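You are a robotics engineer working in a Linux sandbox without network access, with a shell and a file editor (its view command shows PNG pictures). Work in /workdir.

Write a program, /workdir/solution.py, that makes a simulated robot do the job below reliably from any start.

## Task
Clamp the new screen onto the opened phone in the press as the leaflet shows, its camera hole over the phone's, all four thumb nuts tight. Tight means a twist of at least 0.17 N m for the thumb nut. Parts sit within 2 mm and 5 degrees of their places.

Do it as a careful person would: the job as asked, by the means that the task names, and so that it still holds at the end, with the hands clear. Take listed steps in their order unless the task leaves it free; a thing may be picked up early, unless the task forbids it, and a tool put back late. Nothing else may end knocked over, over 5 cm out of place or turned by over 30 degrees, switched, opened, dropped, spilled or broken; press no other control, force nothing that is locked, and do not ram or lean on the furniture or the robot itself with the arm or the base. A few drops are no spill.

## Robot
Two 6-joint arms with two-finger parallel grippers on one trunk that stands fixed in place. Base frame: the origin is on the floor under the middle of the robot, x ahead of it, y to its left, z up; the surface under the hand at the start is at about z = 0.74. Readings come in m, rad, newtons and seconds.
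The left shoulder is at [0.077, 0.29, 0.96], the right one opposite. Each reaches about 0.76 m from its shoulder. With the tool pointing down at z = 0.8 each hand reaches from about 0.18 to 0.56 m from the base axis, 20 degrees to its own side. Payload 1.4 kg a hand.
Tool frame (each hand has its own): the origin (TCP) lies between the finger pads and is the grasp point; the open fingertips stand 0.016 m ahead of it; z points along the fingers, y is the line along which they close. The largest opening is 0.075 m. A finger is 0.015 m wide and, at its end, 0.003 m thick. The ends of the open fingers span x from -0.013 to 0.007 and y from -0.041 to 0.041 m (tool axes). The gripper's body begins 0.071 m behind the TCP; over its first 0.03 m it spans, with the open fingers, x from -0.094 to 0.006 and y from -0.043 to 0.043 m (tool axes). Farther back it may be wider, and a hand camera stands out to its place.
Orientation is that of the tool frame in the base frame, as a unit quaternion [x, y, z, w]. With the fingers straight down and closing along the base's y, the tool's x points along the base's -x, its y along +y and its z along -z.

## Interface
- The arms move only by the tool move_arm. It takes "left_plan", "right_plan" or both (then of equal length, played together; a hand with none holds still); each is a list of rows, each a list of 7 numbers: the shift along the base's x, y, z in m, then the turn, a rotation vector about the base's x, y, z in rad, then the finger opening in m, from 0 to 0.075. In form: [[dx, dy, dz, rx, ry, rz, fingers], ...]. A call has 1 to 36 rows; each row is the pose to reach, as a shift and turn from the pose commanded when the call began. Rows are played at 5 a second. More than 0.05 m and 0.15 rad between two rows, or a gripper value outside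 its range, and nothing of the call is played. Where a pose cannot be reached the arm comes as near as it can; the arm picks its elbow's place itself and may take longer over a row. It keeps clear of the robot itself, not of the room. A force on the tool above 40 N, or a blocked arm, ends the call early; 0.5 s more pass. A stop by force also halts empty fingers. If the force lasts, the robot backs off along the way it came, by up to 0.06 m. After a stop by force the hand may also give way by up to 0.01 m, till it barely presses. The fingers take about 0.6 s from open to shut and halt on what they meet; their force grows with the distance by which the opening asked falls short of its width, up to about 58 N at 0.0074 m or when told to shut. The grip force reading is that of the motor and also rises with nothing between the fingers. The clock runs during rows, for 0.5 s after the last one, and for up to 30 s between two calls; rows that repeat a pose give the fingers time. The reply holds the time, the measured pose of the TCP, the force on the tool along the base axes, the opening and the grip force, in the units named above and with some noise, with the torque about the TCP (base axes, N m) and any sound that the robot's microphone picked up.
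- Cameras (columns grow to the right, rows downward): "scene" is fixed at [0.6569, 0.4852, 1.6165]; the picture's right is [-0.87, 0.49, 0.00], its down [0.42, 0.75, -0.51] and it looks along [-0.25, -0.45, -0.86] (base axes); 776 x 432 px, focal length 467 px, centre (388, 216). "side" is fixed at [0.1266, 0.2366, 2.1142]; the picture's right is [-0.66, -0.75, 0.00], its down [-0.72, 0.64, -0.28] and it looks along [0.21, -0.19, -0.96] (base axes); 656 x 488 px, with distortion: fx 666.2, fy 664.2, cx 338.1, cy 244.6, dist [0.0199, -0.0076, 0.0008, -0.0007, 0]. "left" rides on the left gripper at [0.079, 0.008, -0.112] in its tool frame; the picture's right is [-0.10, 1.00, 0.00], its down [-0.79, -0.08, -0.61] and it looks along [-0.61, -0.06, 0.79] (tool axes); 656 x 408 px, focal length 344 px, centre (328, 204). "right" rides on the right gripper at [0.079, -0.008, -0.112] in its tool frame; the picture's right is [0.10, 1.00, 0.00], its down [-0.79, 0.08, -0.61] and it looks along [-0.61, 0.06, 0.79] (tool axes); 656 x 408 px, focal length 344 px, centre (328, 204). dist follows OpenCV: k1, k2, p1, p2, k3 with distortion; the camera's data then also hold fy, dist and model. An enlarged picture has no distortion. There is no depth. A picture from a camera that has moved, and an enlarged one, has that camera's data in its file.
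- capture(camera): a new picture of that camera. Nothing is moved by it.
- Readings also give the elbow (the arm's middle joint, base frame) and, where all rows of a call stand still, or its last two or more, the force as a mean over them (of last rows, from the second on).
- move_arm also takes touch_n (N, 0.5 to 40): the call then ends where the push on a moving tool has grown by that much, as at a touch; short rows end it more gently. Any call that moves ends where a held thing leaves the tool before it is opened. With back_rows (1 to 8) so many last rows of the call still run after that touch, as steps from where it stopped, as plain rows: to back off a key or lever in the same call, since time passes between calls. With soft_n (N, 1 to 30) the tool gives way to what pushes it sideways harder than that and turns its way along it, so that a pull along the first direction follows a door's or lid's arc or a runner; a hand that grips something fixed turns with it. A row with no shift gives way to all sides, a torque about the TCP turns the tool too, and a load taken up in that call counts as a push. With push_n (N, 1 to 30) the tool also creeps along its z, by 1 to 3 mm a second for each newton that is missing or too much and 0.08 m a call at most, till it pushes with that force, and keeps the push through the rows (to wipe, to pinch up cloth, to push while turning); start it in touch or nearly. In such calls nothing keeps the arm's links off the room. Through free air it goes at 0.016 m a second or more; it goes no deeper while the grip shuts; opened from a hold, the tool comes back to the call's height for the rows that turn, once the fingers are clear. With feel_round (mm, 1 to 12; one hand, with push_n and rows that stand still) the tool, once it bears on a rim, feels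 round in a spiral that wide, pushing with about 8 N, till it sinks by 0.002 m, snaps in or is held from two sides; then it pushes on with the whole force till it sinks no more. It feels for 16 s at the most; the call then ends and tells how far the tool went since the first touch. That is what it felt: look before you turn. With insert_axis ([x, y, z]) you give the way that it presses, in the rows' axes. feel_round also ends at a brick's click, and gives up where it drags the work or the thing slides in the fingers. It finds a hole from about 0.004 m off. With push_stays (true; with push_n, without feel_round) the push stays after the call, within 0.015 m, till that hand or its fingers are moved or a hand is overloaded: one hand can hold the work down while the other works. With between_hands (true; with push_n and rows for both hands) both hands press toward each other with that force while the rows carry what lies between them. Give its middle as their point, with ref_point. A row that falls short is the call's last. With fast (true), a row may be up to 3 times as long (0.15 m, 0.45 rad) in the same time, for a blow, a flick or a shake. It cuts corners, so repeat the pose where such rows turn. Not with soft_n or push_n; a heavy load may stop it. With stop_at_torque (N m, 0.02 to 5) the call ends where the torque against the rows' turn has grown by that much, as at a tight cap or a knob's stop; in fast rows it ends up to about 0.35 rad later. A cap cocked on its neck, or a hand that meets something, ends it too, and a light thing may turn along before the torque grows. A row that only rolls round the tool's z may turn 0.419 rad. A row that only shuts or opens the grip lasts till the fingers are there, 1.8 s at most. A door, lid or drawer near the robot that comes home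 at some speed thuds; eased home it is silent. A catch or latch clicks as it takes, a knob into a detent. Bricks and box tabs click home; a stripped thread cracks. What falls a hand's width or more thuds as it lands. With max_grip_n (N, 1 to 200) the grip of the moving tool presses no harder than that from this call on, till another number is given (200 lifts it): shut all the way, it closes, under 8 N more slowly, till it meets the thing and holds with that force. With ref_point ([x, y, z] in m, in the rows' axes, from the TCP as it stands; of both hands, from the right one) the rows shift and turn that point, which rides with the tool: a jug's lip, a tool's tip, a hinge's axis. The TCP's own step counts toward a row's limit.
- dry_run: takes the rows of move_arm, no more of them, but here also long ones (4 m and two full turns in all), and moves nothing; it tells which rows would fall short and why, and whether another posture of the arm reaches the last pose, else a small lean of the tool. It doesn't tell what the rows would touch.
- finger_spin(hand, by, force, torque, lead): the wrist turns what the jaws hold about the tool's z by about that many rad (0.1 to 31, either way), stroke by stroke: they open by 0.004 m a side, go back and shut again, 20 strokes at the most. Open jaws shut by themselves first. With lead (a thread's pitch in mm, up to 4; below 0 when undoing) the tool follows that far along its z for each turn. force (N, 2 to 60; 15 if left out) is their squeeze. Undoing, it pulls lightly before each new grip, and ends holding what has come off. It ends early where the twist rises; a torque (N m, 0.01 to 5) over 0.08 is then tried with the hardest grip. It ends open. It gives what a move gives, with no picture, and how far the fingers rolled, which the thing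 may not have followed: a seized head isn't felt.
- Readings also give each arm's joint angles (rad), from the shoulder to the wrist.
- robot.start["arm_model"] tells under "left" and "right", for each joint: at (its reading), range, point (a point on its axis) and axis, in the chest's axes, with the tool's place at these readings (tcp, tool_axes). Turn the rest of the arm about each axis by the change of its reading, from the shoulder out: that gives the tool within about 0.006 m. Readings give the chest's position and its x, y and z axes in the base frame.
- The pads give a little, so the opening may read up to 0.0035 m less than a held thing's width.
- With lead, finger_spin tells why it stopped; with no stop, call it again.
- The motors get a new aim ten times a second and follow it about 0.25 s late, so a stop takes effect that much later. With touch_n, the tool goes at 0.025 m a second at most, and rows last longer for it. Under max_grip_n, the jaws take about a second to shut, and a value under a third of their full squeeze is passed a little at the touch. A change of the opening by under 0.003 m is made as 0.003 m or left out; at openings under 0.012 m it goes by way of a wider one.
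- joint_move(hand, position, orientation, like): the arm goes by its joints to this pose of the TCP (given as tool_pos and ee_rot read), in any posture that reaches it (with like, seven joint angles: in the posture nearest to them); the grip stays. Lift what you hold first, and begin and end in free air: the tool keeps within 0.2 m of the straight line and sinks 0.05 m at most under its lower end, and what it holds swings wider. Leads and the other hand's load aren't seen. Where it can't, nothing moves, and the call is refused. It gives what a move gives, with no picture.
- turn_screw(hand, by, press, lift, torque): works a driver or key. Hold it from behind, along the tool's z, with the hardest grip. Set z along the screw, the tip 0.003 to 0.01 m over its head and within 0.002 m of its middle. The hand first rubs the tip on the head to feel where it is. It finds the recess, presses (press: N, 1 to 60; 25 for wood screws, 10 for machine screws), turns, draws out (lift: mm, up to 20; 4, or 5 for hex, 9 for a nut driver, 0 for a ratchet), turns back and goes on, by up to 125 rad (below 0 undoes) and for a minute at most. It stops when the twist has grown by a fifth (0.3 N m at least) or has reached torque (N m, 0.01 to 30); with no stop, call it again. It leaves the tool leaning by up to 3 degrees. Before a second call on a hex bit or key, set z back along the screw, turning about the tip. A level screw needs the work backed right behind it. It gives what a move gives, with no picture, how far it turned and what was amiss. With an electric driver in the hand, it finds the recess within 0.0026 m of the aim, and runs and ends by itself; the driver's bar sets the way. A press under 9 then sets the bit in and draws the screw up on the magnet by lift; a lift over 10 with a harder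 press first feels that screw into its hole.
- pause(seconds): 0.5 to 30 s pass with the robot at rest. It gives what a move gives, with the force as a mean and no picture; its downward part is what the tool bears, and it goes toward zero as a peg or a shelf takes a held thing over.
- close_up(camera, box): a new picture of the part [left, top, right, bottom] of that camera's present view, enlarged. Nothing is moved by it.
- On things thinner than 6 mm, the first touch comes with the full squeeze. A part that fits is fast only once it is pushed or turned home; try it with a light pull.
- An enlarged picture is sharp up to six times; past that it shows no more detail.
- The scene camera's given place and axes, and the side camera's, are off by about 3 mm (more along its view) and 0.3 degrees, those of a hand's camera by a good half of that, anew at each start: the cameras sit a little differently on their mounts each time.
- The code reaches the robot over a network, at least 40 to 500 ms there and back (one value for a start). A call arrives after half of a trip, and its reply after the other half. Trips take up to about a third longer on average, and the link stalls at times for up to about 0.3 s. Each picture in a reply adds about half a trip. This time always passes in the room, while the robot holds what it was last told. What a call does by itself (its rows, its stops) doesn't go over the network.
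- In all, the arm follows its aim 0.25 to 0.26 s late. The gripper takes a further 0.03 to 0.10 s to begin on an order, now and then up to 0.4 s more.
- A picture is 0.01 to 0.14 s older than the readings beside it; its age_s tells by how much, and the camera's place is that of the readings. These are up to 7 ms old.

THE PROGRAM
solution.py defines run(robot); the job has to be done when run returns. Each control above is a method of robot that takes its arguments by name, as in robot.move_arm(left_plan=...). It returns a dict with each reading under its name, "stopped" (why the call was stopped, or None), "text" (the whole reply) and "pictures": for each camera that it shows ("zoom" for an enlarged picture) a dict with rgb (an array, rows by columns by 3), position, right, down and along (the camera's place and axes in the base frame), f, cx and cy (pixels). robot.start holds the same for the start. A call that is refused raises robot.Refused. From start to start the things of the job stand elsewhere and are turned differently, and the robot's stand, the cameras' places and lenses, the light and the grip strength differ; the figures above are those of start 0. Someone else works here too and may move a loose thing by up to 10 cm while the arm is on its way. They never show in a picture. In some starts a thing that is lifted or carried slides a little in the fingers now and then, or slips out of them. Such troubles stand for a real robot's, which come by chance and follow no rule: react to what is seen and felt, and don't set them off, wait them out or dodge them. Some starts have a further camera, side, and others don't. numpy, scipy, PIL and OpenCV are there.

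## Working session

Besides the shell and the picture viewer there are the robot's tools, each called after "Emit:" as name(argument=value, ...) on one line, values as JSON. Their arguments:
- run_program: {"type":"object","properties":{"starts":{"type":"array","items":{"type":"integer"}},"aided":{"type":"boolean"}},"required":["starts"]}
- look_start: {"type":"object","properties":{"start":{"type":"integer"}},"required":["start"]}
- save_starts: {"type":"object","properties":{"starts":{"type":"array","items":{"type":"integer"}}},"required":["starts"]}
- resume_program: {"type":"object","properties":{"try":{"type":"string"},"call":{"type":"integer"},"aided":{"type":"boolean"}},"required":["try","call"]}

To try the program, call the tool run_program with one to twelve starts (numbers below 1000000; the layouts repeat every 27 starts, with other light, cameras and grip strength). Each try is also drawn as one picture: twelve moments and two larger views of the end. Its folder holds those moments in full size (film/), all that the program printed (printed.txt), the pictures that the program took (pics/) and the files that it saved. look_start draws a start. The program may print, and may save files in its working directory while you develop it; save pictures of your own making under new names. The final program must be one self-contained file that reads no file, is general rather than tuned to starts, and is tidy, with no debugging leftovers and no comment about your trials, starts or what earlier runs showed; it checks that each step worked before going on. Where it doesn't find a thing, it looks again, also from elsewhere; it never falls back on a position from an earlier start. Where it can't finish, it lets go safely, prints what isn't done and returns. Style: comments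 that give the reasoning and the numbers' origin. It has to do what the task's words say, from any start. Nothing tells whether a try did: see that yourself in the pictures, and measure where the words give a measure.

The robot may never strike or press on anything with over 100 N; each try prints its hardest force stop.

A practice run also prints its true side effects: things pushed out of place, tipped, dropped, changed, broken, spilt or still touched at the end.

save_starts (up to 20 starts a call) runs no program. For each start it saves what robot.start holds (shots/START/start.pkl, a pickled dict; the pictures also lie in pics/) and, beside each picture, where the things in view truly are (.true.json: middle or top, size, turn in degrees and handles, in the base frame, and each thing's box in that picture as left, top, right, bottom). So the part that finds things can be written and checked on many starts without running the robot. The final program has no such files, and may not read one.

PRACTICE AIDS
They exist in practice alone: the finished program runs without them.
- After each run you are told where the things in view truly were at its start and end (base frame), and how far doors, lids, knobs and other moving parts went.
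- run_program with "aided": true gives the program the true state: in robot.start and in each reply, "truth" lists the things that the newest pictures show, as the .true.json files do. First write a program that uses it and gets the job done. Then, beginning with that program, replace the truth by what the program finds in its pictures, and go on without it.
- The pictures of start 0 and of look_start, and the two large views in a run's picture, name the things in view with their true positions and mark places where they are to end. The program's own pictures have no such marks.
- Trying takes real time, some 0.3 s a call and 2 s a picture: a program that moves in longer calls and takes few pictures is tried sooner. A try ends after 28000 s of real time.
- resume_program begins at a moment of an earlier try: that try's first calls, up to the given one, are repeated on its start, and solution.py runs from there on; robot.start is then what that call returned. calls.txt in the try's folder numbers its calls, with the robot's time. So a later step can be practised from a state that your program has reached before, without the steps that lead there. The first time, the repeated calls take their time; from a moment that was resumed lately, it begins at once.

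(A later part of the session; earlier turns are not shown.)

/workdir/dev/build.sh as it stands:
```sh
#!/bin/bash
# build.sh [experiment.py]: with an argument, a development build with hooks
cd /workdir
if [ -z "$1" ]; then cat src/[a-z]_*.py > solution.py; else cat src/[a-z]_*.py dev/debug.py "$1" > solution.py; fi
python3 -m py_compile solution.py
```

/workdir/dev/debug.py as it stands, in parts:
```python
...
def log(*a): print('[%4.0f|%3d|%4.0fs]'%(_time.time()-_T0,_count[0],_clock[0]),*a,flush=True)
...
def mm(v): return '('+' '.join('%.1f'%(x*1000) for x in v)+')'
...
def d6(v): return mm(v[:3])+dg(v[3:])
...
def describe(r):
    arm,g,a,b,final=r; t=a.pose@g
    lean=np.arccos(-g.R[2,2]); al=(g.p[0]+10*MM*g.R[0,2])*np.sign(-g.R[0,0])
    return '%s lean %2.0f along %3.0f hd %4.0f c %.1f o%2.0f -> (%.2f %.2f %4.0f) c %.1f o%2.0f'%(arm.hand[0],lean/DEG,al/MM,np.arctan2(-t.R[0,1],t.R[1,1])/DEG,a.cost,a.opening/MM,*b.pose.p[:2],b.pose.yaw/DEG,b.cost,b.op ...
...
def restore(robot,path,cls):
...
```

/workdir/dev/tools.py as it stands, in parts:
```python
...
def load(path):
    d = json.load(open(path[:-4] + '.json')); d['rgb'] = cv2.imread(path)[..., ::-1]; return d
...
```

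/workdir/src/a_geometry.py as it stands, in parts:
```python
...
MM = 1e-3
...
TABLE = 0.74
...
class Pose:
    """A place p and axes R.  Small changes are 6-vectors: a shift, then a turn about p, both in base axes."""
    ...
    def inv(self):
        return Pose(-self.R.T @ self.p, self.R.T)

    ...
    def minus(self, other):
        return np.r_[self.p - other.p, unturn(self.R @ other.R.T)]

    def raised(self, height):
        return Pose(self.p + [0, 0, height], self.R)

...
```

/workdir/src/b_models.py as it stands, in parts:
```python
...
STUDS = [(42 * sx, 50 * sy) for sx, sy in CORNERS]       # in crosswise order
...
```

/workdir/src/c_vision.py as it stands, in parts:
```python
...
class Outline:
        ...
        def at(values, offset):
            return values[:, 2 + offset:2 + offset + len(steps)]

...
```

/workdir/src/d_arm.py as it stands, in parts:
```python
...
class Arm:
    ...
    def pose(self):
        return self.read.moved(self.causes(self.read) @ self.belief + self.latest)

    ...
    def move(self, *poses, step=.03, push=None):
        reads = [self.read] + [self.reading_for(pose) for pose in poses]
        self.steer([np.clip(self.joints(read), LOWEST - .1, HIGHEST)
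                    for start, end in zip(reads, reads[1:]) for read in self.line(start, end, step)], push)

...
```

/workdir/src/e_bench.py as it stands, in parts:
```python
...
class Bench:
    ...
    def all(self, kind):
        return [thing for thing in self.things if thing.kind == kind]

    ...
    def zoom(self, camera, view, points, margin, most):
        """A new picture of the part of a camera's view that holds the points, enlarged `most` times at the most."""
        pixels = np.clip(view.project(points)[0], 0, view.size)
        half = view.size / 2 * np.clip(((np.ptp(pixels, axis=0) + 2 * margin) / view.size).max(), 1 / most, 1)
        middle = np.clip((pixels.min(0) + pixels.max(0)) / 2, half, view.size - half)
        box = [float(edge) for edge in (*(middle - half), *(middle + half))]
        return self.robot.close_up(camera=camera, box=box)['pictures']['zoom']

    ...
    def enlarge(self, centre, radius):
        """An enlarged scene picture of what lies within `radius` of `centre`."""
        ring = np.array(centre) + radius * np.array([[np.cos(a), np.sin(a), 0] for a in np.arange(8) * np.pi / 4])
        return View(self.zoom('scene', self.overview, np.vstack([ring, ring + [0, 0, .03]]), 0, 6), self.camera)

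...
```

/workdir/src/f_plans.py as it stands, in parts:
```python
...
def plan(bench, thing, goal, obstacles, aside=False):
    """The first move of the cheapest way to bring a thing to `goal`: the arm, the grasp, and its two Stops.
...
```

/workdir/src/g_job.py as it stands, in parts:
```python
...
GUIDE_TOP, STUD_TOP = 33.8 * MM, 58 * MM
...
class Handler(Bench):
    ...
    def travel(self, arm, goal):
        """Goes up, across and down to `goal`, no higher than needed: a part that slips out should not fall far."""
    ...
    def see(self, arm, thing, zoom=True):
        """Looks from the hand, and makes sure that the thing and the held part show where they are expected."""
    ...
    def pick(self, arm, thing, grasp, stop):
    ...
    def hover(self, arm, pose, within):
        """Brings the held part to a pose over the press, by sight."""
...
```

View /workdir/dev/m.png

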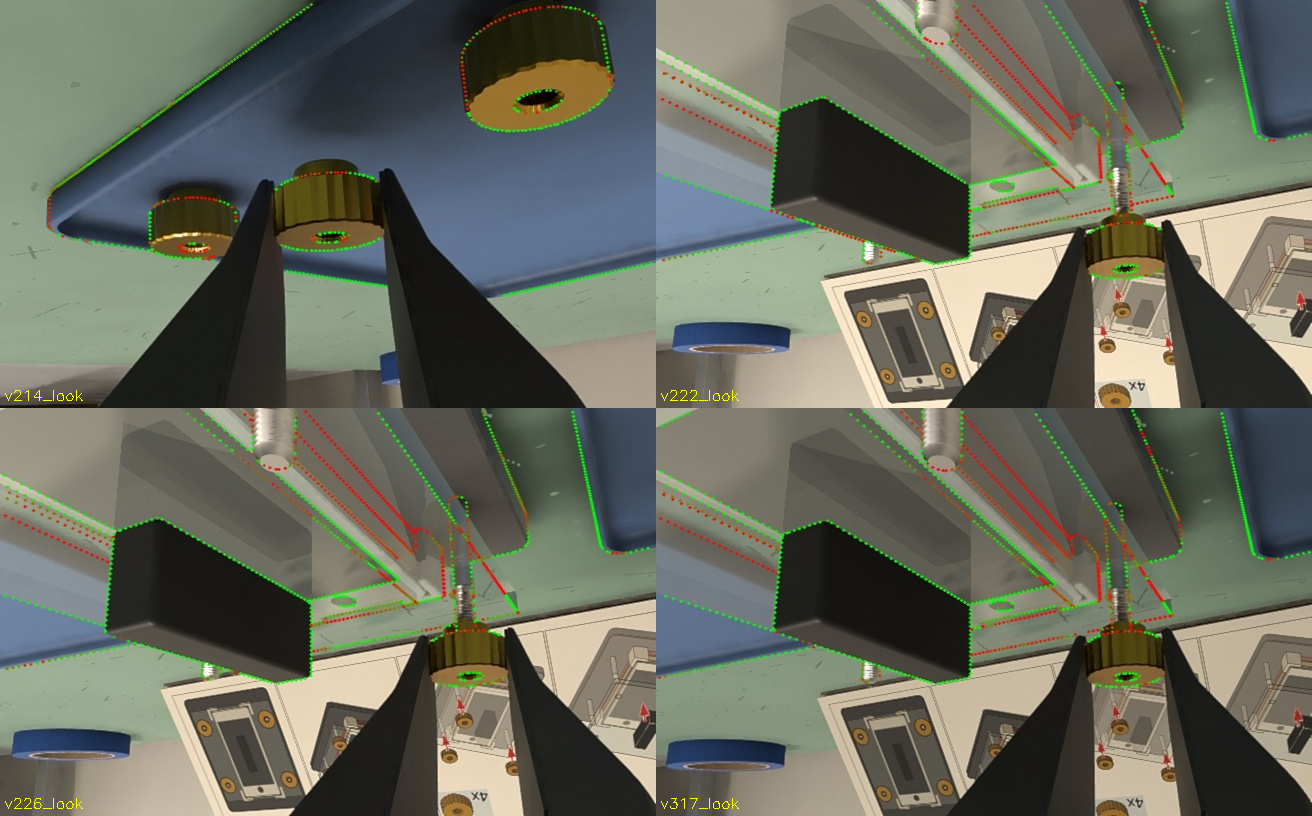

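```bash
cd /workdir; cat > dev/x7.py <<'EOF'
def nut_truth(B, near):
    c=[t for t in _truth[0] if 'nut' in t['name']]
    bed=[t for t in _truth[0] if 'bed' in t['name']]
    if bed: _bedt[0]=np.array(bed[0]['centre'])
    if not c: return 'none'
    t=max(c,key=lambda t:t['centre'][2])
    return 'T'+mm(np.array(t['centre'])-_bedt[0]*[1,1,0]-[near[0]*MM,near[1]*MM,TABLE+STUD_TOP+7.5*MM])+' tilt %s'%t['tilt']
_bedt=[np.zeros(3)]
def run(robot):
    B=restore(robot,'/workdir/runs/030_start5/state_plate.pkl',Handler); LOOKLOG[0]=False
    nut=B.all('nut')[0]; at=STUDS[0]
    goal=B.bed.pose@Pose([at[0]*MM,at[1]*MM,STUD_TOP])
    others=[o for o in B.things if o is not nut]
    arm,grasp,start,end,final=plan(B,nut,goal,others)
    log(describe((arm,grasp,start,end,final)))
    B.pick(arm,nut,grasp,start)
    goal=end.pose
    B.travel(arm,goal.raised(.02)@arm.grip.inv()); B.see(arm,B.bed)
    def rep(tag):
        B.see(arm,B.bed); B.enlarge(goal.p,.05)
        log(tag,'E',d6(nut.pose.minus(goal)),nut_truth(B,at),'grip',d6(arm.grip.inv().minus(grasp)),arm.force)
    rep('high')
    log(_truth[0])
    for dx in (-3,0,3):
        B.hover(arm,goal@Pose([dx*MM,0,3*MM]),.8*MM); rep('hover %d'%dx)
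    B.hover(arm,goal@Pose([-1*MM,0,2*MM]),.6*MM); rep('start')
    arm.move(goal@Pose([-1*MM,0,-1*MM])@arm.grip.inv(),step=.004,push=np.array([0,0,-.7])); rep('touch')
    for dx in (1,3,5,7,9):
        arm.move(goal@Pose([dx*MM,0,-1*MM])@arm.grip.inv(),step=.001,push=np.array([0,0,-.7])); rep('slide %d'%dx)
    for f in (1.5,3,5):
        arm.move(arm.pose.raised(-.002),push=np.array([0,0,-f])); rep('push %.1f'%f)
EOF
dev/build.sh dev/x7.py; python3 - <<'EOF'
import json,glob
for i in range(20):
    j=json.load(open(glob.glob('/workdir/shots/%d/pics/*scene.json'%i)[0])); print(i,j['position'],j['along'],j.get('f'),j.get('width'), len(glob.glob('/workdir/shots/%d/pics/*side.json'%i)))
EOF
```

```text
0 [0.6569, 0.4852, 1.6165] [-0.2485, -0.4479, -0.8589] 467.4 None 1
1 [0.7008, 0.3663, 1.6002] [-0.3374, -0.4324, -0.8362] 461.4 None 1
2 [0.4608, -0.7969, 1.3433] [-0.0812, 0.8051, -0.5875] 492.1 None 1
3 [0.2305, -0.7772, 1.3173] [0.2541, 0.7739, -0.58] 593.5 None 1
4 [0.297, -0.6303, 1.6204] [0.1252, 0.611, -0.7816] 593.5 None 1
5 [0.8525, 0.4798, 1.5439] [-0.396, -0.4921, -0.7752] 473.9 None 1
6 [0.3141, -0.8448, 1.4498] [0.2084, 0.7823, -0.587] 593.5 None 1
7 [0.3072, 0.4186, 1.5887] [0.142, -0.5315, -0.8351] 471.2 None 1
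8 [0.153, -0.5319, 1.6471] [0.2979, 0.4568, -0.8382] 401.6 None 1
9 [0.2469, 0.5059, 1.556] [0.3579, -0.5239, -0.773] 497.5 None 1
10 [0.7498, -0.6973, 1.4363] [-0.3727, 0.6008, -0.7072] 465.0 None 1
11 [0.2848, -0.7306, 1.378] [0.2129, 0.765, -0.6078] 508.0 None 1
12 [0.2611, -0.621, 1.425] [0.2786, 0.7162, -0.6399] 530.5 None 1
13 [0.3409, -0.6165, 1.6735] [0.196, 0.6116, -0.7665] 578.2 None 1
14 [0.2976, 0.464, 1.6009] [0.2773, -0.4918, -0.8254] 451.2 None 1
15 [0.47, -0.6823, 1.3604] [-0.0841, 0.7848, -0.6141] 497.7 None 1
16 [0.5596, -0.7453, 1.3213] [-0.1966, 0.7895, -0.5814] 493.5 None 1
17 [0.1668, -0.5781, 1.6548] [0.3239, 0.5464, -0.7723] 593.5 None 1
18 [0.3369, 0.3874, 1.5764] [0.1657, -0.5869, -0.7925] 486.2 None 1
19 [0.6977, 0.5789, 1.4685] [-0.3154, -0.6363, -0.704] 527.8 None 1
```

Emit:
resume_program(try="030_start5", call=200, aided=true)

```text
start 5: the program ran to its end; ended at 330 s after 91 calls; force stops 0; side effects: pr nut2 is still touched; picture: runs/031_start5/film.png
truly, at the start (base frame, m): red press pad middle [0.564, -0.246, 0.748], turned -93.0 degrees; gold opened phone middle [0.57, 0.196, 0.748], turned -89.0 degrees; white-rimmed screen middle [0.612, 0.316, 0.752], turned -69.0 degrees; clear press plate middle [0.569, -0.139, 0.762], turned -93.0 degrees; thumb nut middle [0.468, -0.091, 0.751], turned -93.0 degrees; thumb nut middle [0.465, -0.143, 0.751], turned -93.0 degrees; thumb nut middle [0.462, -0.195, 0.751], turned -93.0 degrees; thumb nut middle [0.46, -0.247, 0.751], turned -93.0 degrees; screen press bed middle [0.56, 0.04, 0.769], turned -90.0 degrees; blue parts tray middle [0.543, -0.173, 0.745], turned -93.0 degrees; blue parts tray middle [0.569, 0.242, 0.745], turned -89.0 degrees
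truly, at the end (base frame, m): red press pad middle [0.56, 0.04, 0.758], turned -90.0 degrees; gold opened phone middle [0.56, 0.04, 0.766], turned -90.0 degrees; white-rimmed screen middle [0.56, 0.04, 0.772], turned -90.0 degrees; clear press plate middle [0.56, 0.04, 0.792], turned -90.0 degrees; thumb nut middle [0.468, -0.091, 0.751], turned -93.0 degrees; thumb nut middle [0.465, -0.143, 0.751], turned -93.0 degrees; thumb nut middle [0.602, 0.09, 0.799], turned -62.0 degrees; thumb nut middle [0.46, -0.247, 0.751], turned -93.0 degrees; screen press bed middle [0.56, 0.04, 0.769], turned -90.0 degrees; blue parts tray middle [0.569, 0.242, 0.745], turned -89.0 degrees; screen press leaflet middle [0.844, -0.008, 0.873], turned -89.0 degrees; blue parts tray middle [0.543, -0.173, 0.745], turned -93.0 degrees
e': [0.56, 0.04, 0.769], 'size': [0.132, 0.166, 0.058], 'yaw': -90.0, 'tilt': 0, 'foot_top_z': [0.74, 0.798]}, {'name': 'blue parts tray', 'centre': [0.569, 0.242, 0.745], 'size': [0.226, 0.2, 0.011], 'yaw': -89.0, 'tilt': 0, 'foot_top_z': [0.74, 0.751]}, {'name': 'screen press leaflet', 'centre': [0.844, -0.008, 0.873], 'size': [0.42, 0.193, 0.265], 'yaw': -89.0, 'tilt': 0, 'foot_top_z': [0.74, 1.005]}, {'name': 'blue parts tray', 'centre': [0.543, -0.173, 0.745], 'size': [0.226, 0.22, 0.011], 'yaw': -93.0, 'tilt': 0, 'foot_top_z': [0.74, 0.751]}]
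[ 109|237| 293s]   hover (0.1 0.4 0.0)(-0.1 -0.2 -0.1)
[ 113|239| 293s] hover -3 E (-2.2 1.1 2.9)(-0.2 -0.5 -0.1) T(-7.0 2.0 3.5) tilt 0 grip (-2.7 0.1 -0.4)(0.1 0.4 0.0) [-0.2  1.3 -0.2]
[ 119|245| 299s]   hover (-0.2 0.5 0.0)(0.1 -0.1 -0.0)
[ 122|247| 299s] hover 0 E (-0.0 0.4 2.9)(0.1 -0.0 -0.0) T(-5.0 2.0 3.5) tilt 1 grip (-3.0 0.2 -0.3)(0.0 0.6 0.0) [ 0.  -0.1 -0.6]
[ 126|250| 302s]   hover (-0.3 0.5 -1.1)(0.3 -0.1 0.0)
[ 130|252| 302s] hover 3 E (2.6 -0.3 2.0)(0.4 0.1 0.0) T(-2.0 1.0 3.5) tilt 1 grip (-3.2 0.2 -0.2)(-0.1 0.5 0.0) [-0.3 -0.4 -1.6]
[ 141|262| 310s]   hover (-0.5 0.1 0.2)(0.0 0.0 0.1)
[ 144|264| 310s] start E (-1.7 0.5 2.2)(-0.1 0.0 0.1) T(-6.0 2.0 3.5) tilt 0 grip (-2.7 0.1 -0.3)(-0.0 0.6 0.0) [ 0.7 -0.4  0. ]
[ 149|267| 312s] touch E (-2.7 0.9 -0.4)(0.3 0.3 -0.1) T(-7.0 2.0 0.5) tilt 1 grip (-2.6 0.3 -0.4)(-0.1 0.5 0.0) [-1.1 -0.2  1.7]
[ 154|270| 315s] slide 1 E (0.5 -0.3 -0.4)(0.1 0.1 -0.2) T(-4.0 1.0 0.5) tilt 1 grip (-2.4 0.2 -0.4)(-0.1 0.5 0.0) [-2.1  1.   0.9]
[ 161|273| 317s] slide 3 E (2.7 -0.7 -0.8)(0.3 0.3 -0.0) T(-2.0 1.0 0.5) tilt 1 grip (-2.8 0.2 -0.4)(-0.1 0.4 0.0) [-0.8  0.8  0.1]
[ 168|276| 319s] slide 5 E (4.2 -1.6 -1.5)(0.3 0.1 -0.1) T(-0.0 -0.0 -0.5) tilt 1 grip (-2.9 0.3 -0.3)(-0.2 0.4 0.0) [ 0.1  0.4 -0.6]
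[ 174|279| 321s] slide 7 E (4.1 -1.4 -3.2)(0.4 0.4 -0.1) T(-0.0 -0.0 -2.5) tilt 1 grip (-2.7 0.3 -0.3)(-0.2 0.6 0.0) [-1.9  1.2 -0.5]
[ 183|282| 324s] slide 9 E (5.1 -1.6 -4.4)(0.4 0.8 -0.1) T(1.0 -0.0 -3.5) tilt 1 grip (-2.8 0.2 -0.3)(-0.1 0.5 0.0) [-2.3  1.   0.2]
[ 188|285| 326s] push 1.5 E (4.0 -1.3 -7.2)(0.0 -0.1 -0.2) T(-0.0 -0.0 -6.5) tilt 0 grip (-2.0 0.1 -0.3)(-0.0 1.9 0.0) [-0.8  0.4  1.5]
[ 193|288| 327s] push 3.0 E (3.9 -1.3 -7.2)(-0.0 -0.4 -0.2) T(-0.0 -0.0 -6.5) tilt 0 grip (-1.8 0.2 -0.3)(-0.0 2.2 0.0) [-1.2  1.4  5.6]
[ 198|291| 329s] push 5.0 E (3.9 -1.2 -7.2)(-0.1 -0.3 -0.2) T(-0.0 -0.0 -6.5) tilt 0 grip (-1.9 0.1 -0.3)(0.0 2.1 0.1) [-0.9 -0.8  6.7]
```

```bash
cd /workdir; head -12 runs/031_start5/printed.txt | cut -c1-300; ls runs/031_start5/pics | grep png | tr '\n' ' '; cat dev/mont.py; cat dev/lib.py dev/tools.py
```

```text
[  52|200|   0s] l lean 40 along   0 hd  -45 c 0.7 o36 -> (0.60 0.09  -15) c 0.1 o36
[  79|216| 273s]   closed (22.8) (0.8 -0.6 -0.4)(-0.3 -0.0 0.0) [-0.6  1.4  0.6]
[  83|218| 274s]   grip (-1.4 0.2 -0.9)(0.0 -0.0 0.0)
[  96|224| 282s] high E (-1.8 0.3 21.3)(0.1 0.3 -0.1) T(-5.0 2.0 21.5) tilt 0 grip (-2.0 0.2 -0.6)(-0.1 0.0 -0.0) [-1.1 -0.2  0.3]
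[  96|224| 282s] [{'name': 'red press pad', 'centre': [0.56, 0.04, 0.758], 'size': [0.06, 0.126, 0.008], 'yaw': -90.0, 'tilt': 0, 'foot_top_z': [0.754, 0.762]}, {'name': 'gold opened phone', 'centre': [0.56, 0.04, 0.766], 'size': [0.06, 0.126, 0.009], 'yaw': -90.0, 'tilt': 0, 'foot_top_z': [0.762, 0
[ 109|237| 293s]   hover (0.1 0.4 0.0)(-0.1 -0.2 -0.1)
[ 113|239| 293s] hover -3 E (-2.2 1.1 2.9)(-0.2 -0.5 -0.1) T(-7.0 2.0 3.5) tilt 0 grip (-2.7 0.1 -0.4)(0.1 0.4 0.0) [-0.2  1.3 -0.2]
[ 119|245| 299s]   hover (-0.2 0.5 0.0)(0.1 -0.1 -0.0)
[ 122|247| 299s] hover 0 E (-0.0 0.4 2.9)(0.1 -0.0 -0.0) T(-5.0 2.0 3.5) tilt 1 grip (-3.0 0.2 -0.3)(0.0 0.6 0.0) [ 0.  -0.1 -0.6]
[ 126|250| 302s]   hover (-0.3 0.5 -1.1)(0.3 -0.1 0.0)
[ 130|252| 302s] hover 3 E (2.6 -0.3 2.0)(0.4 0.1 0.0) T(-2.0 1.0 3.5) tilt 1 grip (-3.2 0.2 -0.2)(-0.1 0.5 0.0) [-0.3 -0.4 -1.6]
[ 141|262| 310s]   hover (-0.5 0.1 0.2)(0.0 0.0 0.1)
233_zoom.png 237_left.png 239_zoom.png 242_zoom.png 253_zoom.png 258_zoom.png 259_zoom.png 260_zoom.png 270_zoom.png 273_zoom.png 274_zoom.png 275_zoom.png 282_zoom.png 283_zoom.png 284_zoom.png 287_zoom.png 288_zoom.png 289_zoom.png 295_zoom.png 299_zoom.png 300_zoom.png 301_zoom.png 304_zoom.png 305_zoom.png 307_zoom.png 308_zoom.png 310_zoom.png 311_zoom.png 313_zoom.png 314_zoom.png 316_zoom.png 317_zoom.png 319_zoom.png 320_zoom.png 322_zoom.png 323_zoom.png 325_zoom.png 326_zoom.png 328_zoom.png 329_zoom.png import sys, cv2, numpy as np
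out=sys.argv[1]; cols=int(sys.argv[2]); fs=sys.argv[3:]
ims=[cv2.imread(f) for f in fs]
h=max(i.shape[0] for i in ims); w=max(i.shape[1] for i in ims)
T=[]
for f,i in zip(fs,ims):
    c=np.zeros((h,w,3),np.uint8); c[:i.shape[0],:i.shape[1]]=i
    cv2.putText(c,f.split('/')[-1][:-4],(4,14),0,0.45,(0,255,255),1); T.append(c)
while len(T)%cols: T.append(T[0]*0)
cv2.imwrite(out,np.vstack([np.hstack(T[i:i+cols]) for i in range(0,len(T),cols)]))
import glob as _g
for _f in sorted(_g.glob('/workdir/src/[a-z]_*.py'))+['/workdir/dev/tools.py']: exec(compile(open(_f).read(),_f,'exec'))
import json,pickle,time,glob
np.set_printoptions(precision=2,suppress=True,linewidth=200)
def draw(outlines, scale=1, width=2):
    T = []
    for o in outlines:
        im = cv2.resize(o.view.rgb[..., ::-1].astype(np.uint8), None, fx=scale, fy=scale, interpolation=cv2.INTER_CUBIC)
        gap, like = o.match(width); px=o.view.project(o.points())[0]
        for p, l in zip(px, like):
            cv2.circle(im, tuple(int(v) for v in np.round(((p + .5) * scale - .5) * 16)), 12, (0, int(255 * min(1, 1.5 * l)), int(255 * max(0, 1 - 1.5 * l))), -1, cv2.LINE_AA, 4)
        T.append(im)
    return T
def grid(T, cols=2, out='/workdir/dev/m.png'):
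    h, w = max(t.shape[0] for t in T), max(t.shape[1] for t in T)
    T = [cv2.copyMakeBorder(t, 0, h - t.shape[0], 0, w - t.shape[1], cv2.BORDER_CONSTANT) for t in T]
    while len(T) % cols: T.append(T[0] * 0)
    cv2.imwrite(out, np.vstack([np.hstack(T[i:i + cols]) for i in range(0, len(T), cols)]))
def load(path):
    d = json.load(open(path[:-4] + '.json')); d['rgb'] = cv2.imread(path)[..., ::-1]; return d
NAMES={'bed':'press bed','pad':'press pad','plate':'press plate','phone':'opened phone','screen':'rimmed','nut':'nut'}
def true_poses(T,kind):
    out=[]
    for t in T:
        k=[k for k,n in NAMES.items() if n in t['name']]
        if 'tray' in t['name']: k=['parts tray' if t['size'][1]>.21 else 'phone tray']
        if k==[kind]:
            p=flat(*t['centre'][:2],t['foot_top_z'][0],(t['yaw']+90)*DEG); p.true_tilt=t['tilt']; p.top=t['foot_top_z'][1]
            if all(np.linalg.norm(p.p-o.p)>.01 for o in out): out.append(p)
    return out
def all_truth(s):
    T=[]
    for f in glob.glob(f'/workdir/shots/{s}/pics/*.true.json'): T+=json.load(open(f))['things']
    return T
```

```bash
cd /workdir/runs/031_start5/pics; python3 /workdir/dev/mont.py /workdir/dev/m.png 2 288_zoom.png 289_zoom.png 328_zoom.png 329_zoom.png; grep -i "nut" ../printed.txt | head -1 | grep -o "'thumb nut[^}]*}" 
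```

```text
'thumb nut', 'centre': [0.468, -0.091, 0.751], 'size': [0.024, 0.024, 0.015], 'yaw': -93.0, 'tilt': 0, 'foot_top_z': [0.744, 0.759]}
'thumb nut', 'centre': [0.465, -0.143, 0.751], 'size': [0.024, 0.024, 0.015], 'yaw': -93.0, 'tilt': 0, 'foot_top_z': [0.744, 0.759]}
'thumb nut', 'centre': [0.597, 0.092, 0.827], 'size': [0.024, 0.024, 0.015], 'yaw': -63.0, 'tilt': 0, 'foot_top_z': [0.82, 0.835]}
'thumb nut', 'centre': [0.46, -0.247, 0.751], 'size': [0.024, 0.024, 0.015], 'yaw': -93.0, 'tilt': 0, 'foot_top_z': [0.744, 0.759]}
```

View /workdir/dev/m.png

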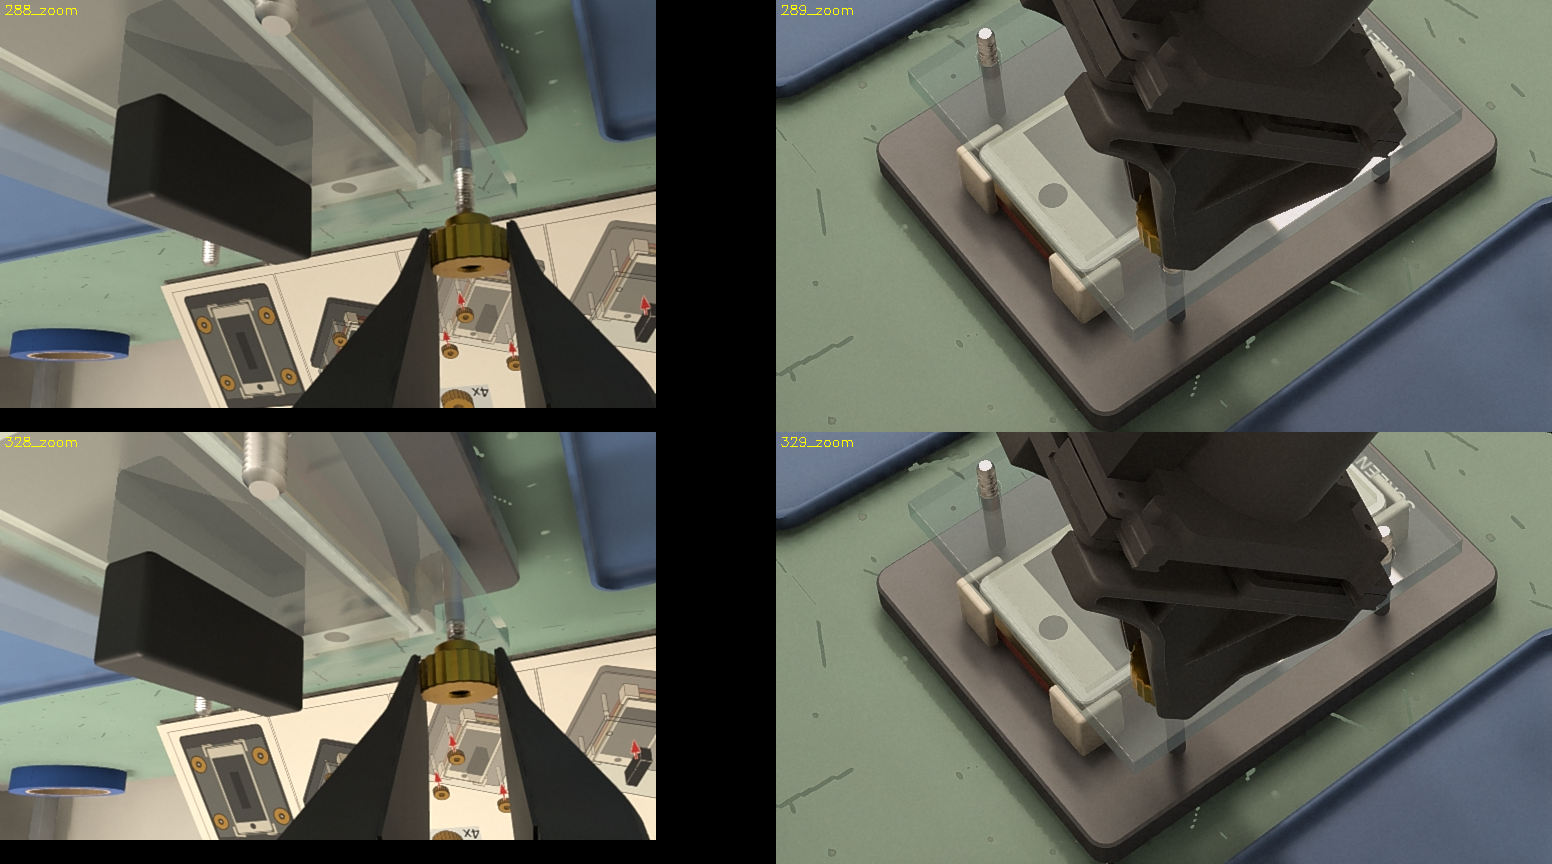

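```bash
cd /workdir/runs/031_start5/pics; python3 - <<'EOF'
import cv2,numpy as np
T=[]
for f,c in (('253_zoom.png',None),('258_zoom.png',None),('259_zoom.png',None),('273_zoom.png',None)):
    T.append(cv2.imread(f)[:408,:656])
cv2.imwrite('/workdir/dev/m.png',np.vstack([np.hstack(T[:2]),np.hstack(T[2:])]))
EOF
```

```text
(no output)
```

View /workdir/dev/m.png

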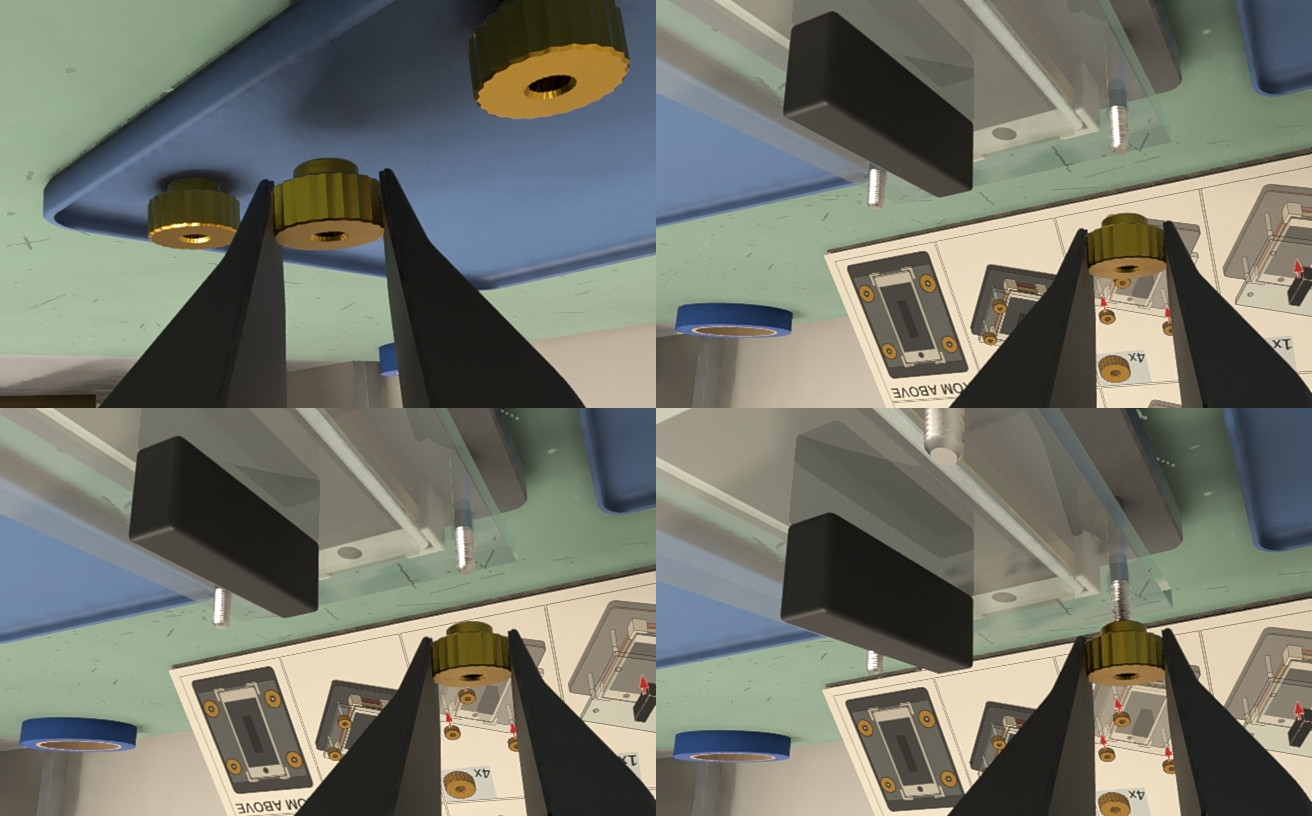

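```bash
cd /workdir; ls runs; for r in runs/01[0-4]*; do echo == $r; wc -l $r/printed.txt; done; tail -42 runs/012*/printed.txt | cut -c1-220
```

```text
002_start0
004_start0
005_start0
006_start0
007_start0
008_start0
009_start0
010_start0
011_start0
012_start0
013_start0
014_start10
014_start13
014_start2
014_start5
015_start13
015_start2
015_start5
016_start7
017_start7
018_start7
019_start7
020_start0
020_start7
021_start7
022_start7
023_start7
024_start0
025_start0
025_start7
026_start0
027_start0
028_start27
029_start5
030_start5
031_start5
== runs/010_start0
41 runs/010_start0/printed.txt
== runs/011_start0
25 runs/011_start0/printed.txt
== runs/012_start0
21 runs/012_start0/printed.txt
== runs/013_start0
2 runs/013_start0/printed.txt
== runs/014_start10
12 runs/014_start10/printed.txt
== runs/014_start13
12 runs/014_start13/printed.txt
== runs/014_start2
12 runs/014_start2/printed.txt
== runs/014_start5
12 runs/014_start5/printed.txt
at [0.466  0.1394 0.7983] -0.2 0.0403 [0.2 0.5 0. ] [-0.01 -0.02  0.  ] 0.793 -64.0 0 []
grip [0.466  0.1393 0.7983] -0.2 0.0227 [0.1 0.3 0.6] [0.05 0.   0.  ] 0.793 -65.0 0 []
cmd -9 [0.4665 0.1398 0.7985] -7.8 0.0227 [ 0.6 -0.1  0.6] [-0.21 -0.12  0.1 ] 0.793 -72.0 0 []
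cmd -12 [0.4665 0.1399 0.7984] -10.8 0.0227 [0. 0. 1.] [-0.07 -0.03  0.15] 0.793 -75.0 0 []
cmd -15 [0.4665 0.1399 0.7984] -13.4 0.0227 [0.4 0.6 1.5] [-0.26 -0.08  0.17] 0.793 -78.0 0 []
cmd -18 [0.4666 0.1402 0.7984] -16.5 0.0227 [ 0.6 -0.8  1.8] [-0.03  0.08  0.17] 0.793 -81.0 0 []
cmd -21 [0.4666 0.1402 0.7984] -19.2 0.0227 [0.5 0.1 1.6] [-0.09 -0.06  0.16] 0.793 -84.0 0 []
cmd -24 [0.4668 0.1405 0.7983] -22.2 0.0227 [-0.7 -0.9  1.1] [-0.07 -0.07  0.19] 0.793 -87.0 0 []
cmd -27 [0.4669 0.1407 0.7982] -24.9 0.0227 [ 0.6 -0.3 -0.2] [-0.03 -0.07  0.23] 0.793 -89.0 0 []
cmd -30 [0.467  0.1409 0.7983] -28.1 0.0227 [ 0.8 -0.5  0.2] [-0.02  0.07  0.24] 0.793 -93.0 0 []
cmd -33 [0.4668 0.1412 0.7984] -30.3 0.0227 [ 0.7 -0.9 -0.4] [ 0.13 -0.02  0.38] 0.793 -94.0 0 []
cmd -36 [0.4665 0.1414 0.7984] -32.9 0.0229 [ 0.3 -0.4 -0.9] [-0.07  0.01  0.42] 0.793 -94.0 0 []
cmd -39 [0.4658 0.141  0.7984] -36.3 0.0229 [ 0.1 -0.2  0.1] [-0.1  -0.09  0.33] 0.793 -94.0 0 []
cmd -42 [0.4657 0.1424 0.7986] -39.6 0.0227 [-0.1  0.5  0.4] [-0.13  0.08  0.27] 0.793 -94.0 0 []
cmd -45 [0.4654 0.1426 0.7986] -42.7 0.0227 [0.  0.6 0.2] [-0.12  0.07  0.31] 0.793 -94.0 0 []
cmd -48 [0.4656 0.1427 0.7986] -46.1 0.0225 [-1.6  0.8  0.1] [-0.08  0.04  0.19] 0.793 -94.0 0 []
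cmd -51 [0.4654 0.143  0.7984] -48.9 0.0223 [-0.3  0.7 -0.2] [-0.04  0.04  0.26] 0.793 -94.0 0 []
cmd -54 [0.4652 0.1431 0.7985] -51.1 0.0223 [-0.7  0.1  0.3] [-0.06  0.08  0.33] 0.793 -94.0 0 []
cmd -57 [0.4655 0.1438 0.7988] -53.7 0.0223 [-0.2 -0.8 -0.1] [-0.03  0.29  0.38] 0.793 -94.0 0 []
cmd -60 [0.4655 0.1442 0.7989] -56.5 0.0227 [-0.9 -0.3  1. ] [0.02 0.09 0.51] 0.793 -94.0 0 []
cmd -63 [0.4658 0.1446 0.7988] -59.6 0.0227 [-0.2  0.1  0.3] [-0.06  0.2   0.49] 0.793 -94.0 0 []
```

```bash
cd /workdir; cat runs/010*/printed.txt | cut -c1-170; cat runs/011*/printed.txt | cut -c1-170; ls pics shots/0/pics; ls runs/002_start0/pics | head -30
```

```text
at [0.464  0.1371 0.8127] 25.1 0.0398 [-1.1  1.  -0.7] [-0.01  0.04  0.03] [0.468, 0.14, 0.799] -94.0 0 [0.792, 0.807] []
turned [0.4676 0.1443 0.8126] -74.3 0.0234 [-0.4 -0.2  0.4] [-0.04  0.04  0.05] [0.468, 0.14, 0.799] 167.0 0 [0.791, 0.807] []
turned [0.4683 0.1433 0.8151] -74.4 0.023 [-0.6 -0.6 -0.6] [0.   0.03 0.03] [0.468, 0.14, 0.799] 66.0 0 [0.791, 0.806] []
turned [0.468  0.1433 0.815 ] -74.5 0.0229 [-0.2 -0.4 -0.7] [-0.05  0.04  0.05] [0.468, 0.14, 0.798] -30.0 0 [0.791, 0.806] []
turned [0.4677 0.1442 0.8133] -74.3 0.023 [ 0.  -0.5 -0.2] [-0.04  0.03  0.05] [0.468, 0.14, 0.798] -127.0 0 [0.791, 0.806] []
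turned [0.4682 0.1426 0.8145] -74.5 0.0232 [-1.3 -1.   0.2] [ 0.   -0.03  0.04] [0.468, 0.14, 0.798] 133.0 0 [0.79, 0.805] []
turned [0.4678 0.1437 0.8136] -74.4 0.0227 [-0.3 -0.2  0.6] [0.02 0.09 0.06] [0.468, 0.14, 0.798] 33.0 0 [0.79, 0.805] []
turned [0.468  0.1437 0.8134] -74.6 0.0229 [-1.1 -0.1  0.3] [-0.01  0.03  0.02] [0.468, 0.14, 0.797] -61.0 0 [0.79, 0.805] []
turned [0.4682 0.1426 0.813 ] -74.7 0.023 [-1.4 -1.   0.6] [-0.02 -0.04  0.03] [0.468, 0.14, 0.797] -158.0 0 [0.79, 0.805] []
turned [0.4676 0.1441 0.8129] -74.3 0.0232 [ 0.3  0.1 -0.6] [-0.02  0.03  0.05] [0.468, 0.14, 0.797] 102.0 0 [0.789, 0.804] []
turned [0.468  0.1431 0.8131] -74.6 0.0229 [ 0.1 -0.8 -0.5] [0.   0.03 0.06] [0.468, 0.14, 0.797] 2.0 0 [0.789, 0.804] []
turned [0.468  0.1433 0.8125] -74.5 0.0229 [-0.7 -0.8  0.5] [-0.01  0.04  0.02] [0.468, 0.14, 0.796] -94.0 0 [0.789, 0.804] []
turned [0.4681 0.1434 0.8121] -74.5 0.0232 [-1.1 -0.3  0.5] [-0.02  0.    0.05] [0.468, 0.14, 0.796] 167.0 0 [0.788, 0.804] []
turned [0.468  0.1438 0.8114] -74.5 0.023 [-0.6 -0.1 -0.4] [ 0.   -0.05  0.03] [0.468, 0.14, 0.796] 66.0 0 [0.788, 0.803] []
turned [0.4679 0.1438 0.812 ] -74.5 0.0229 [ 0.4 -0.5 -0.3] [-0.01  0.01  0.02] [0.468, 0.14, 0.795] -30.0 0 [0.788, 0.803] []
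turned [0.4681 0.1429 0.811 ] -74.7 0.023 [-0.4 -1.2  0.2] [ 0.01 -0.05  0.02] [0.468, 0.14, 0.795] -128.0 0 [0.788, 0.803] []
turned [0.468  0.1427 0.8112] -74.4 0.0232 [-0.8 -0.2  0.9] [0.03 0.03 0.  ] [0.468, 0.14, 0.795] 133.0 0 [0.787, 0.802] []
turned [0.468  0.1439 0.8103] -74.5 0.0229 [-0.9 -0.3  0.2] [-0.02  0.03  0.04] [0.468, 0.14, 0.795] 32.0 0 [0.787, 0.802] []
turned [0.4681 0.1429 0.8099] -74.5 0.023 [-0.3 -0.6  0.4] [-0.04  0.04  0.06] [0.468, 0.14, 0.794] -64.0 0 [0.787, 0.802] []
turned [0.4676 0.1437 0.81  ] -74.5 0.0232 [ 0.5 -1.5 -0.1] [ 0.02 -0.05  0.06] [0.468, 0.14, 0.794] -162.0 0 [0.787, 0.802] []
turned [0.4679 0.1433 0.8097] -74.5 0.023 [-0.6 -0.9  0.3] [0.02 0.01 0.06] [0.468, 0.14, 0.794] 97.0 0 [0.786, 0.801] []
turned [0.4681 0.1432 0.81  ] -74.7 0.0229 [-0.9  0.3 -1.1] [-0.06  0.03  0.02] [0.468, 0.14, 0.794] 0.0 0 [0.786, 0.801] []
turned [0.4672 0.1454 0.8097] -73.5 0.023 [-1.2  0.5  0.3] [-0.02  0.02  0.1 ] [0.468, 0.14, 0.793] -82.0 0 [0.786, 0.801] []
turned [0.4741 0.1319 0.8177] -58.0 0.0 [-0.1  0.5  0.5] [-0.03 -0.01 -0.02] [0.468, 0.14, 0.793] -82.0 0 [0.786, 0.801] ['stopped in row 13 (left hand): the held thing l
Traceback (most recent call last):
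  File "solution.py", line 87, in run
    A.play(P)
    ~~~~~~^^^
  File "solution.py", line 40, in play
    rep = s.take(s.r.move_arm(**{s.h+'_plan': [list(map(float,r)) for r in rows]}, **kw))
                 ~~~~~~~~~~~~^^^^^^^^^^^^^^^^^^^^^^^^^^^^^^^^^^^^^^^^^^^^^^^^^^^^^^^^^^^
Refused: row 1 steps farther than a row can; nothing moved
at [0.4666 0.139  0.8003] 19.9 0.0398 0.0 [-1.1  0.9 -0.7] [-0.01  0.04  0.03] [0.468, 0.14, 0.794] 0.0 0 []
grip [0.4663 0.1393 0.8003] 20.0 0.0225 58.5 [-0.8 -0.2  0.4] [-0.01  0.    0.03] [0.468, 0.14, 0.794] 0.0 0 []
cmd 17 [0.4666 0.1397 0.8003] 17.7 0.0225 58.1 [ 0.7 -0.2  1.4] [-0.19  0.08 -0.02] [0.468, 0.14, 0.794] -2.0 0 []
cmd 14 [0.4665 0.1395 0.8003] 15.0 0.0225 58.2 [0.1 0.7 2.4] [-0.22 -0.03  0.03] [0.468, 0.14, 0.794] -5.0 0 []
cmd 11 [0.4665 0.1397 0.8002] 11.8 0.0225 58.3 [-0.1 -0.5  2.4] [-0.04  0.05  0.01] [0.468, 0.14, 0.794] -8.0 0 []
cmd 8 [0.4666 0.1399 0.8001] 8.7 0.0225 58.1 [-1.2  0.3  2.6] [-0.22 -0.2  -0.03] [0.468, 0.14, 0.794] -11.0 0 []
cmd 5 [0.4667 0.14   0.8001] 5.9 0.0223 57.5 [-1.1  1.1  1.7] [-0.18 -0.19  0.01] [0.468, 0.14, 0.794] -13.0 0 []
cmd 2 [0.4667 0.1401 0.8001] 2.7 0.0223 58.2 [0.  1.  1.8] [-0.21 -0.14  0.  ] [0.468, 0.14, 0.793] -16.0 0 []
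cmd -1 [0.4665 0.1397 0.8001] 0.1 0.0223 57.8 [-0.9  1.1  2.3] [-0.18 -0.17 -0.01] [0.468, 0.14, 0.793] -18.0 0 []
cmd -4 [0.4666 0.14   0.8001] -2.9 0.0223 58.3 [ 0.3 -0.2  1.7] [-0.03  0.05  0.04] [0.468, 0.14, 0.793] -21.0 0 []
cmd -7 [0.4667 0.1405 0.8001] -6.3 0.0223 57.9 [-0.8  1.3  2.2] [-0.2  -0.16  0.  ] [0.468, 0.14, 0.793] -24.0 0 []
cmd -10 [0.4666 0.1404 0.8   ] -8.8 0.0223 58.0 [0.3 0.3 1.4] [-0.17 -0.07  0.  ] [0.468, 0.14, 0.793] -27.0 0 []
cmd -13 [0.4667 0.1404 0.8   ] -12.2 0.0223 58.3 [-0.9  2.1  3.7] [-0.25 -0.1  -0.01] [0.468, 0.14, 0.793] -30.0 0 []
cmd -16 [0.4667 0.1404 0.8   ] -15.0 0.0223 58.2 [-1.5  1.6  3.1] [-0.15  0.01  0.02] [0.468, 0.14, 0.793] -33.0 0 []
cmd -19 [0.4668 0.1406 0.8   ] -18.0 0.0223 57.9 [0.3 1.  1.9] [-0.1  -0.04  0.02] [0.468, 0.14, 0.793] -35.0 0 []
cmd -22 [0.4669 0.1407 0.8001] -21.1 0.0223 57.5 [ 0.7 -0.6  0.8] [-0.14 -0.01  0.01] [0.468, 0.14, 0.793] -39.0 0 []
cmd -25 [0.4669 0.1408 0.8001] -24.2 0.0223 58.2 [ 0.7 -0.4 -0.1] [-0.04  0.   -0.01] [0.468, 0.14, 0.793] -42.0 0 []
cmd -28 [0.4669 0.1408 0.8   ] -27.1 0.0223 57.7 [-0.1  0.1 -0.1] [-0.02  0.09  0.02] [0.468, 0.14, 0.793] -44.0 0 []
cmd -31 [0.467  0.141  0.8001] -30.2 0.0223 58.0 [ 2.2  0.4 -0.2] [0.02 0.04 0.04] [0.468, 0.14, 0.793] -47.0 0 []
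cmd -34 [0.4672 0.1413 0.7999] -33.1 0.0223 57.9 [ 0.  -0.3  0.9] [-0.03  0.07  0.01] [0.468, 0.14, 0.793] -50.0 0 []
cmd -37 [0.4673 0.1414 0.7999] -36.1 0.0223 57.6 [ 0.1 -0.4  0.1] [ 0.05 -0.03  0.02] [0.468, 0.14, 0.793] -53.0 0 []
cmd -40 [0.4672 0.1413 0.7999] -39.0 0.0223 58.3 [ 0.6 -0.4 -0.6] [ 0.01 -0.03 -0.04] [0.468, 0.14, 0.793] -56.0 0 []
cmd -43 [0.4674 0.1415 0.8   ] -42.2 0.0223 57.6 [-0.6  0.3 -0.3] [-0.03  0.    0.02] [0.468, 0.14, 0.793] -59.0 0 []
cmd -46 [0.4676 0.1416 0.7999] -45.3 0.0223 58.0 [-0.6  0.4  1.1] [-0.08 -0.18  0.05] [0.468, 0.14, 0.793] -62.0 0 []
cmd -49 [0.4675 0.1414 0.8   ] -47.8 0.0223 58.3 [ 0.2  1.1 -0.1] [-0.05  0.06  0.01] [0.468, 0.14, 0.793] -64.0 0 []
pics:

shots/0/pics:
000_left.json
000_left.png
000_left.true.json
000_right.json
000_right.png
000_right.true.json
000_scene.json
000_scene.png
000_scene.true.json
000_side.json
000_side.png
000_side.true.json
000_left.json
000_left.png
000_right.json
000_right.png
000_scene.json
000_scene.png
000_side.json
000_side.png
001_zoom.json
001_zoom.png
002_zoom.json
002_zoom.png
003_zoom.json
003_zoom.png
004_zoom.json
004_zoom.png
005_zoom.json
005_zoom.png
006_zoom.json
006_zoom.png
007_zoom.json
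007_zoom.png
008_zoom.json
008_zoom.png
009_zoom.json
009_zoom.png
010_zoom.json
010_zoom.png
011_zoom.json
011_zoom.png
```

```bash
cd /workdir/runs/002_start0/pics; python3 - <<'EOF'
import cv2,glob,numpy as np
T=[cv2.resize(cv2.imread(f),(388,216)) for f in sorted(glob.glob('0*zoom.png'))[:12]]
while len(T)%4: T.append(T[0]*0)
cv2.imwrite('/workdir/dev/m.png',np.vstack([np.hstack(T[i:i+4]) for i in range(0,len(T),4)]))
EOF
```

```text
(no output)
```

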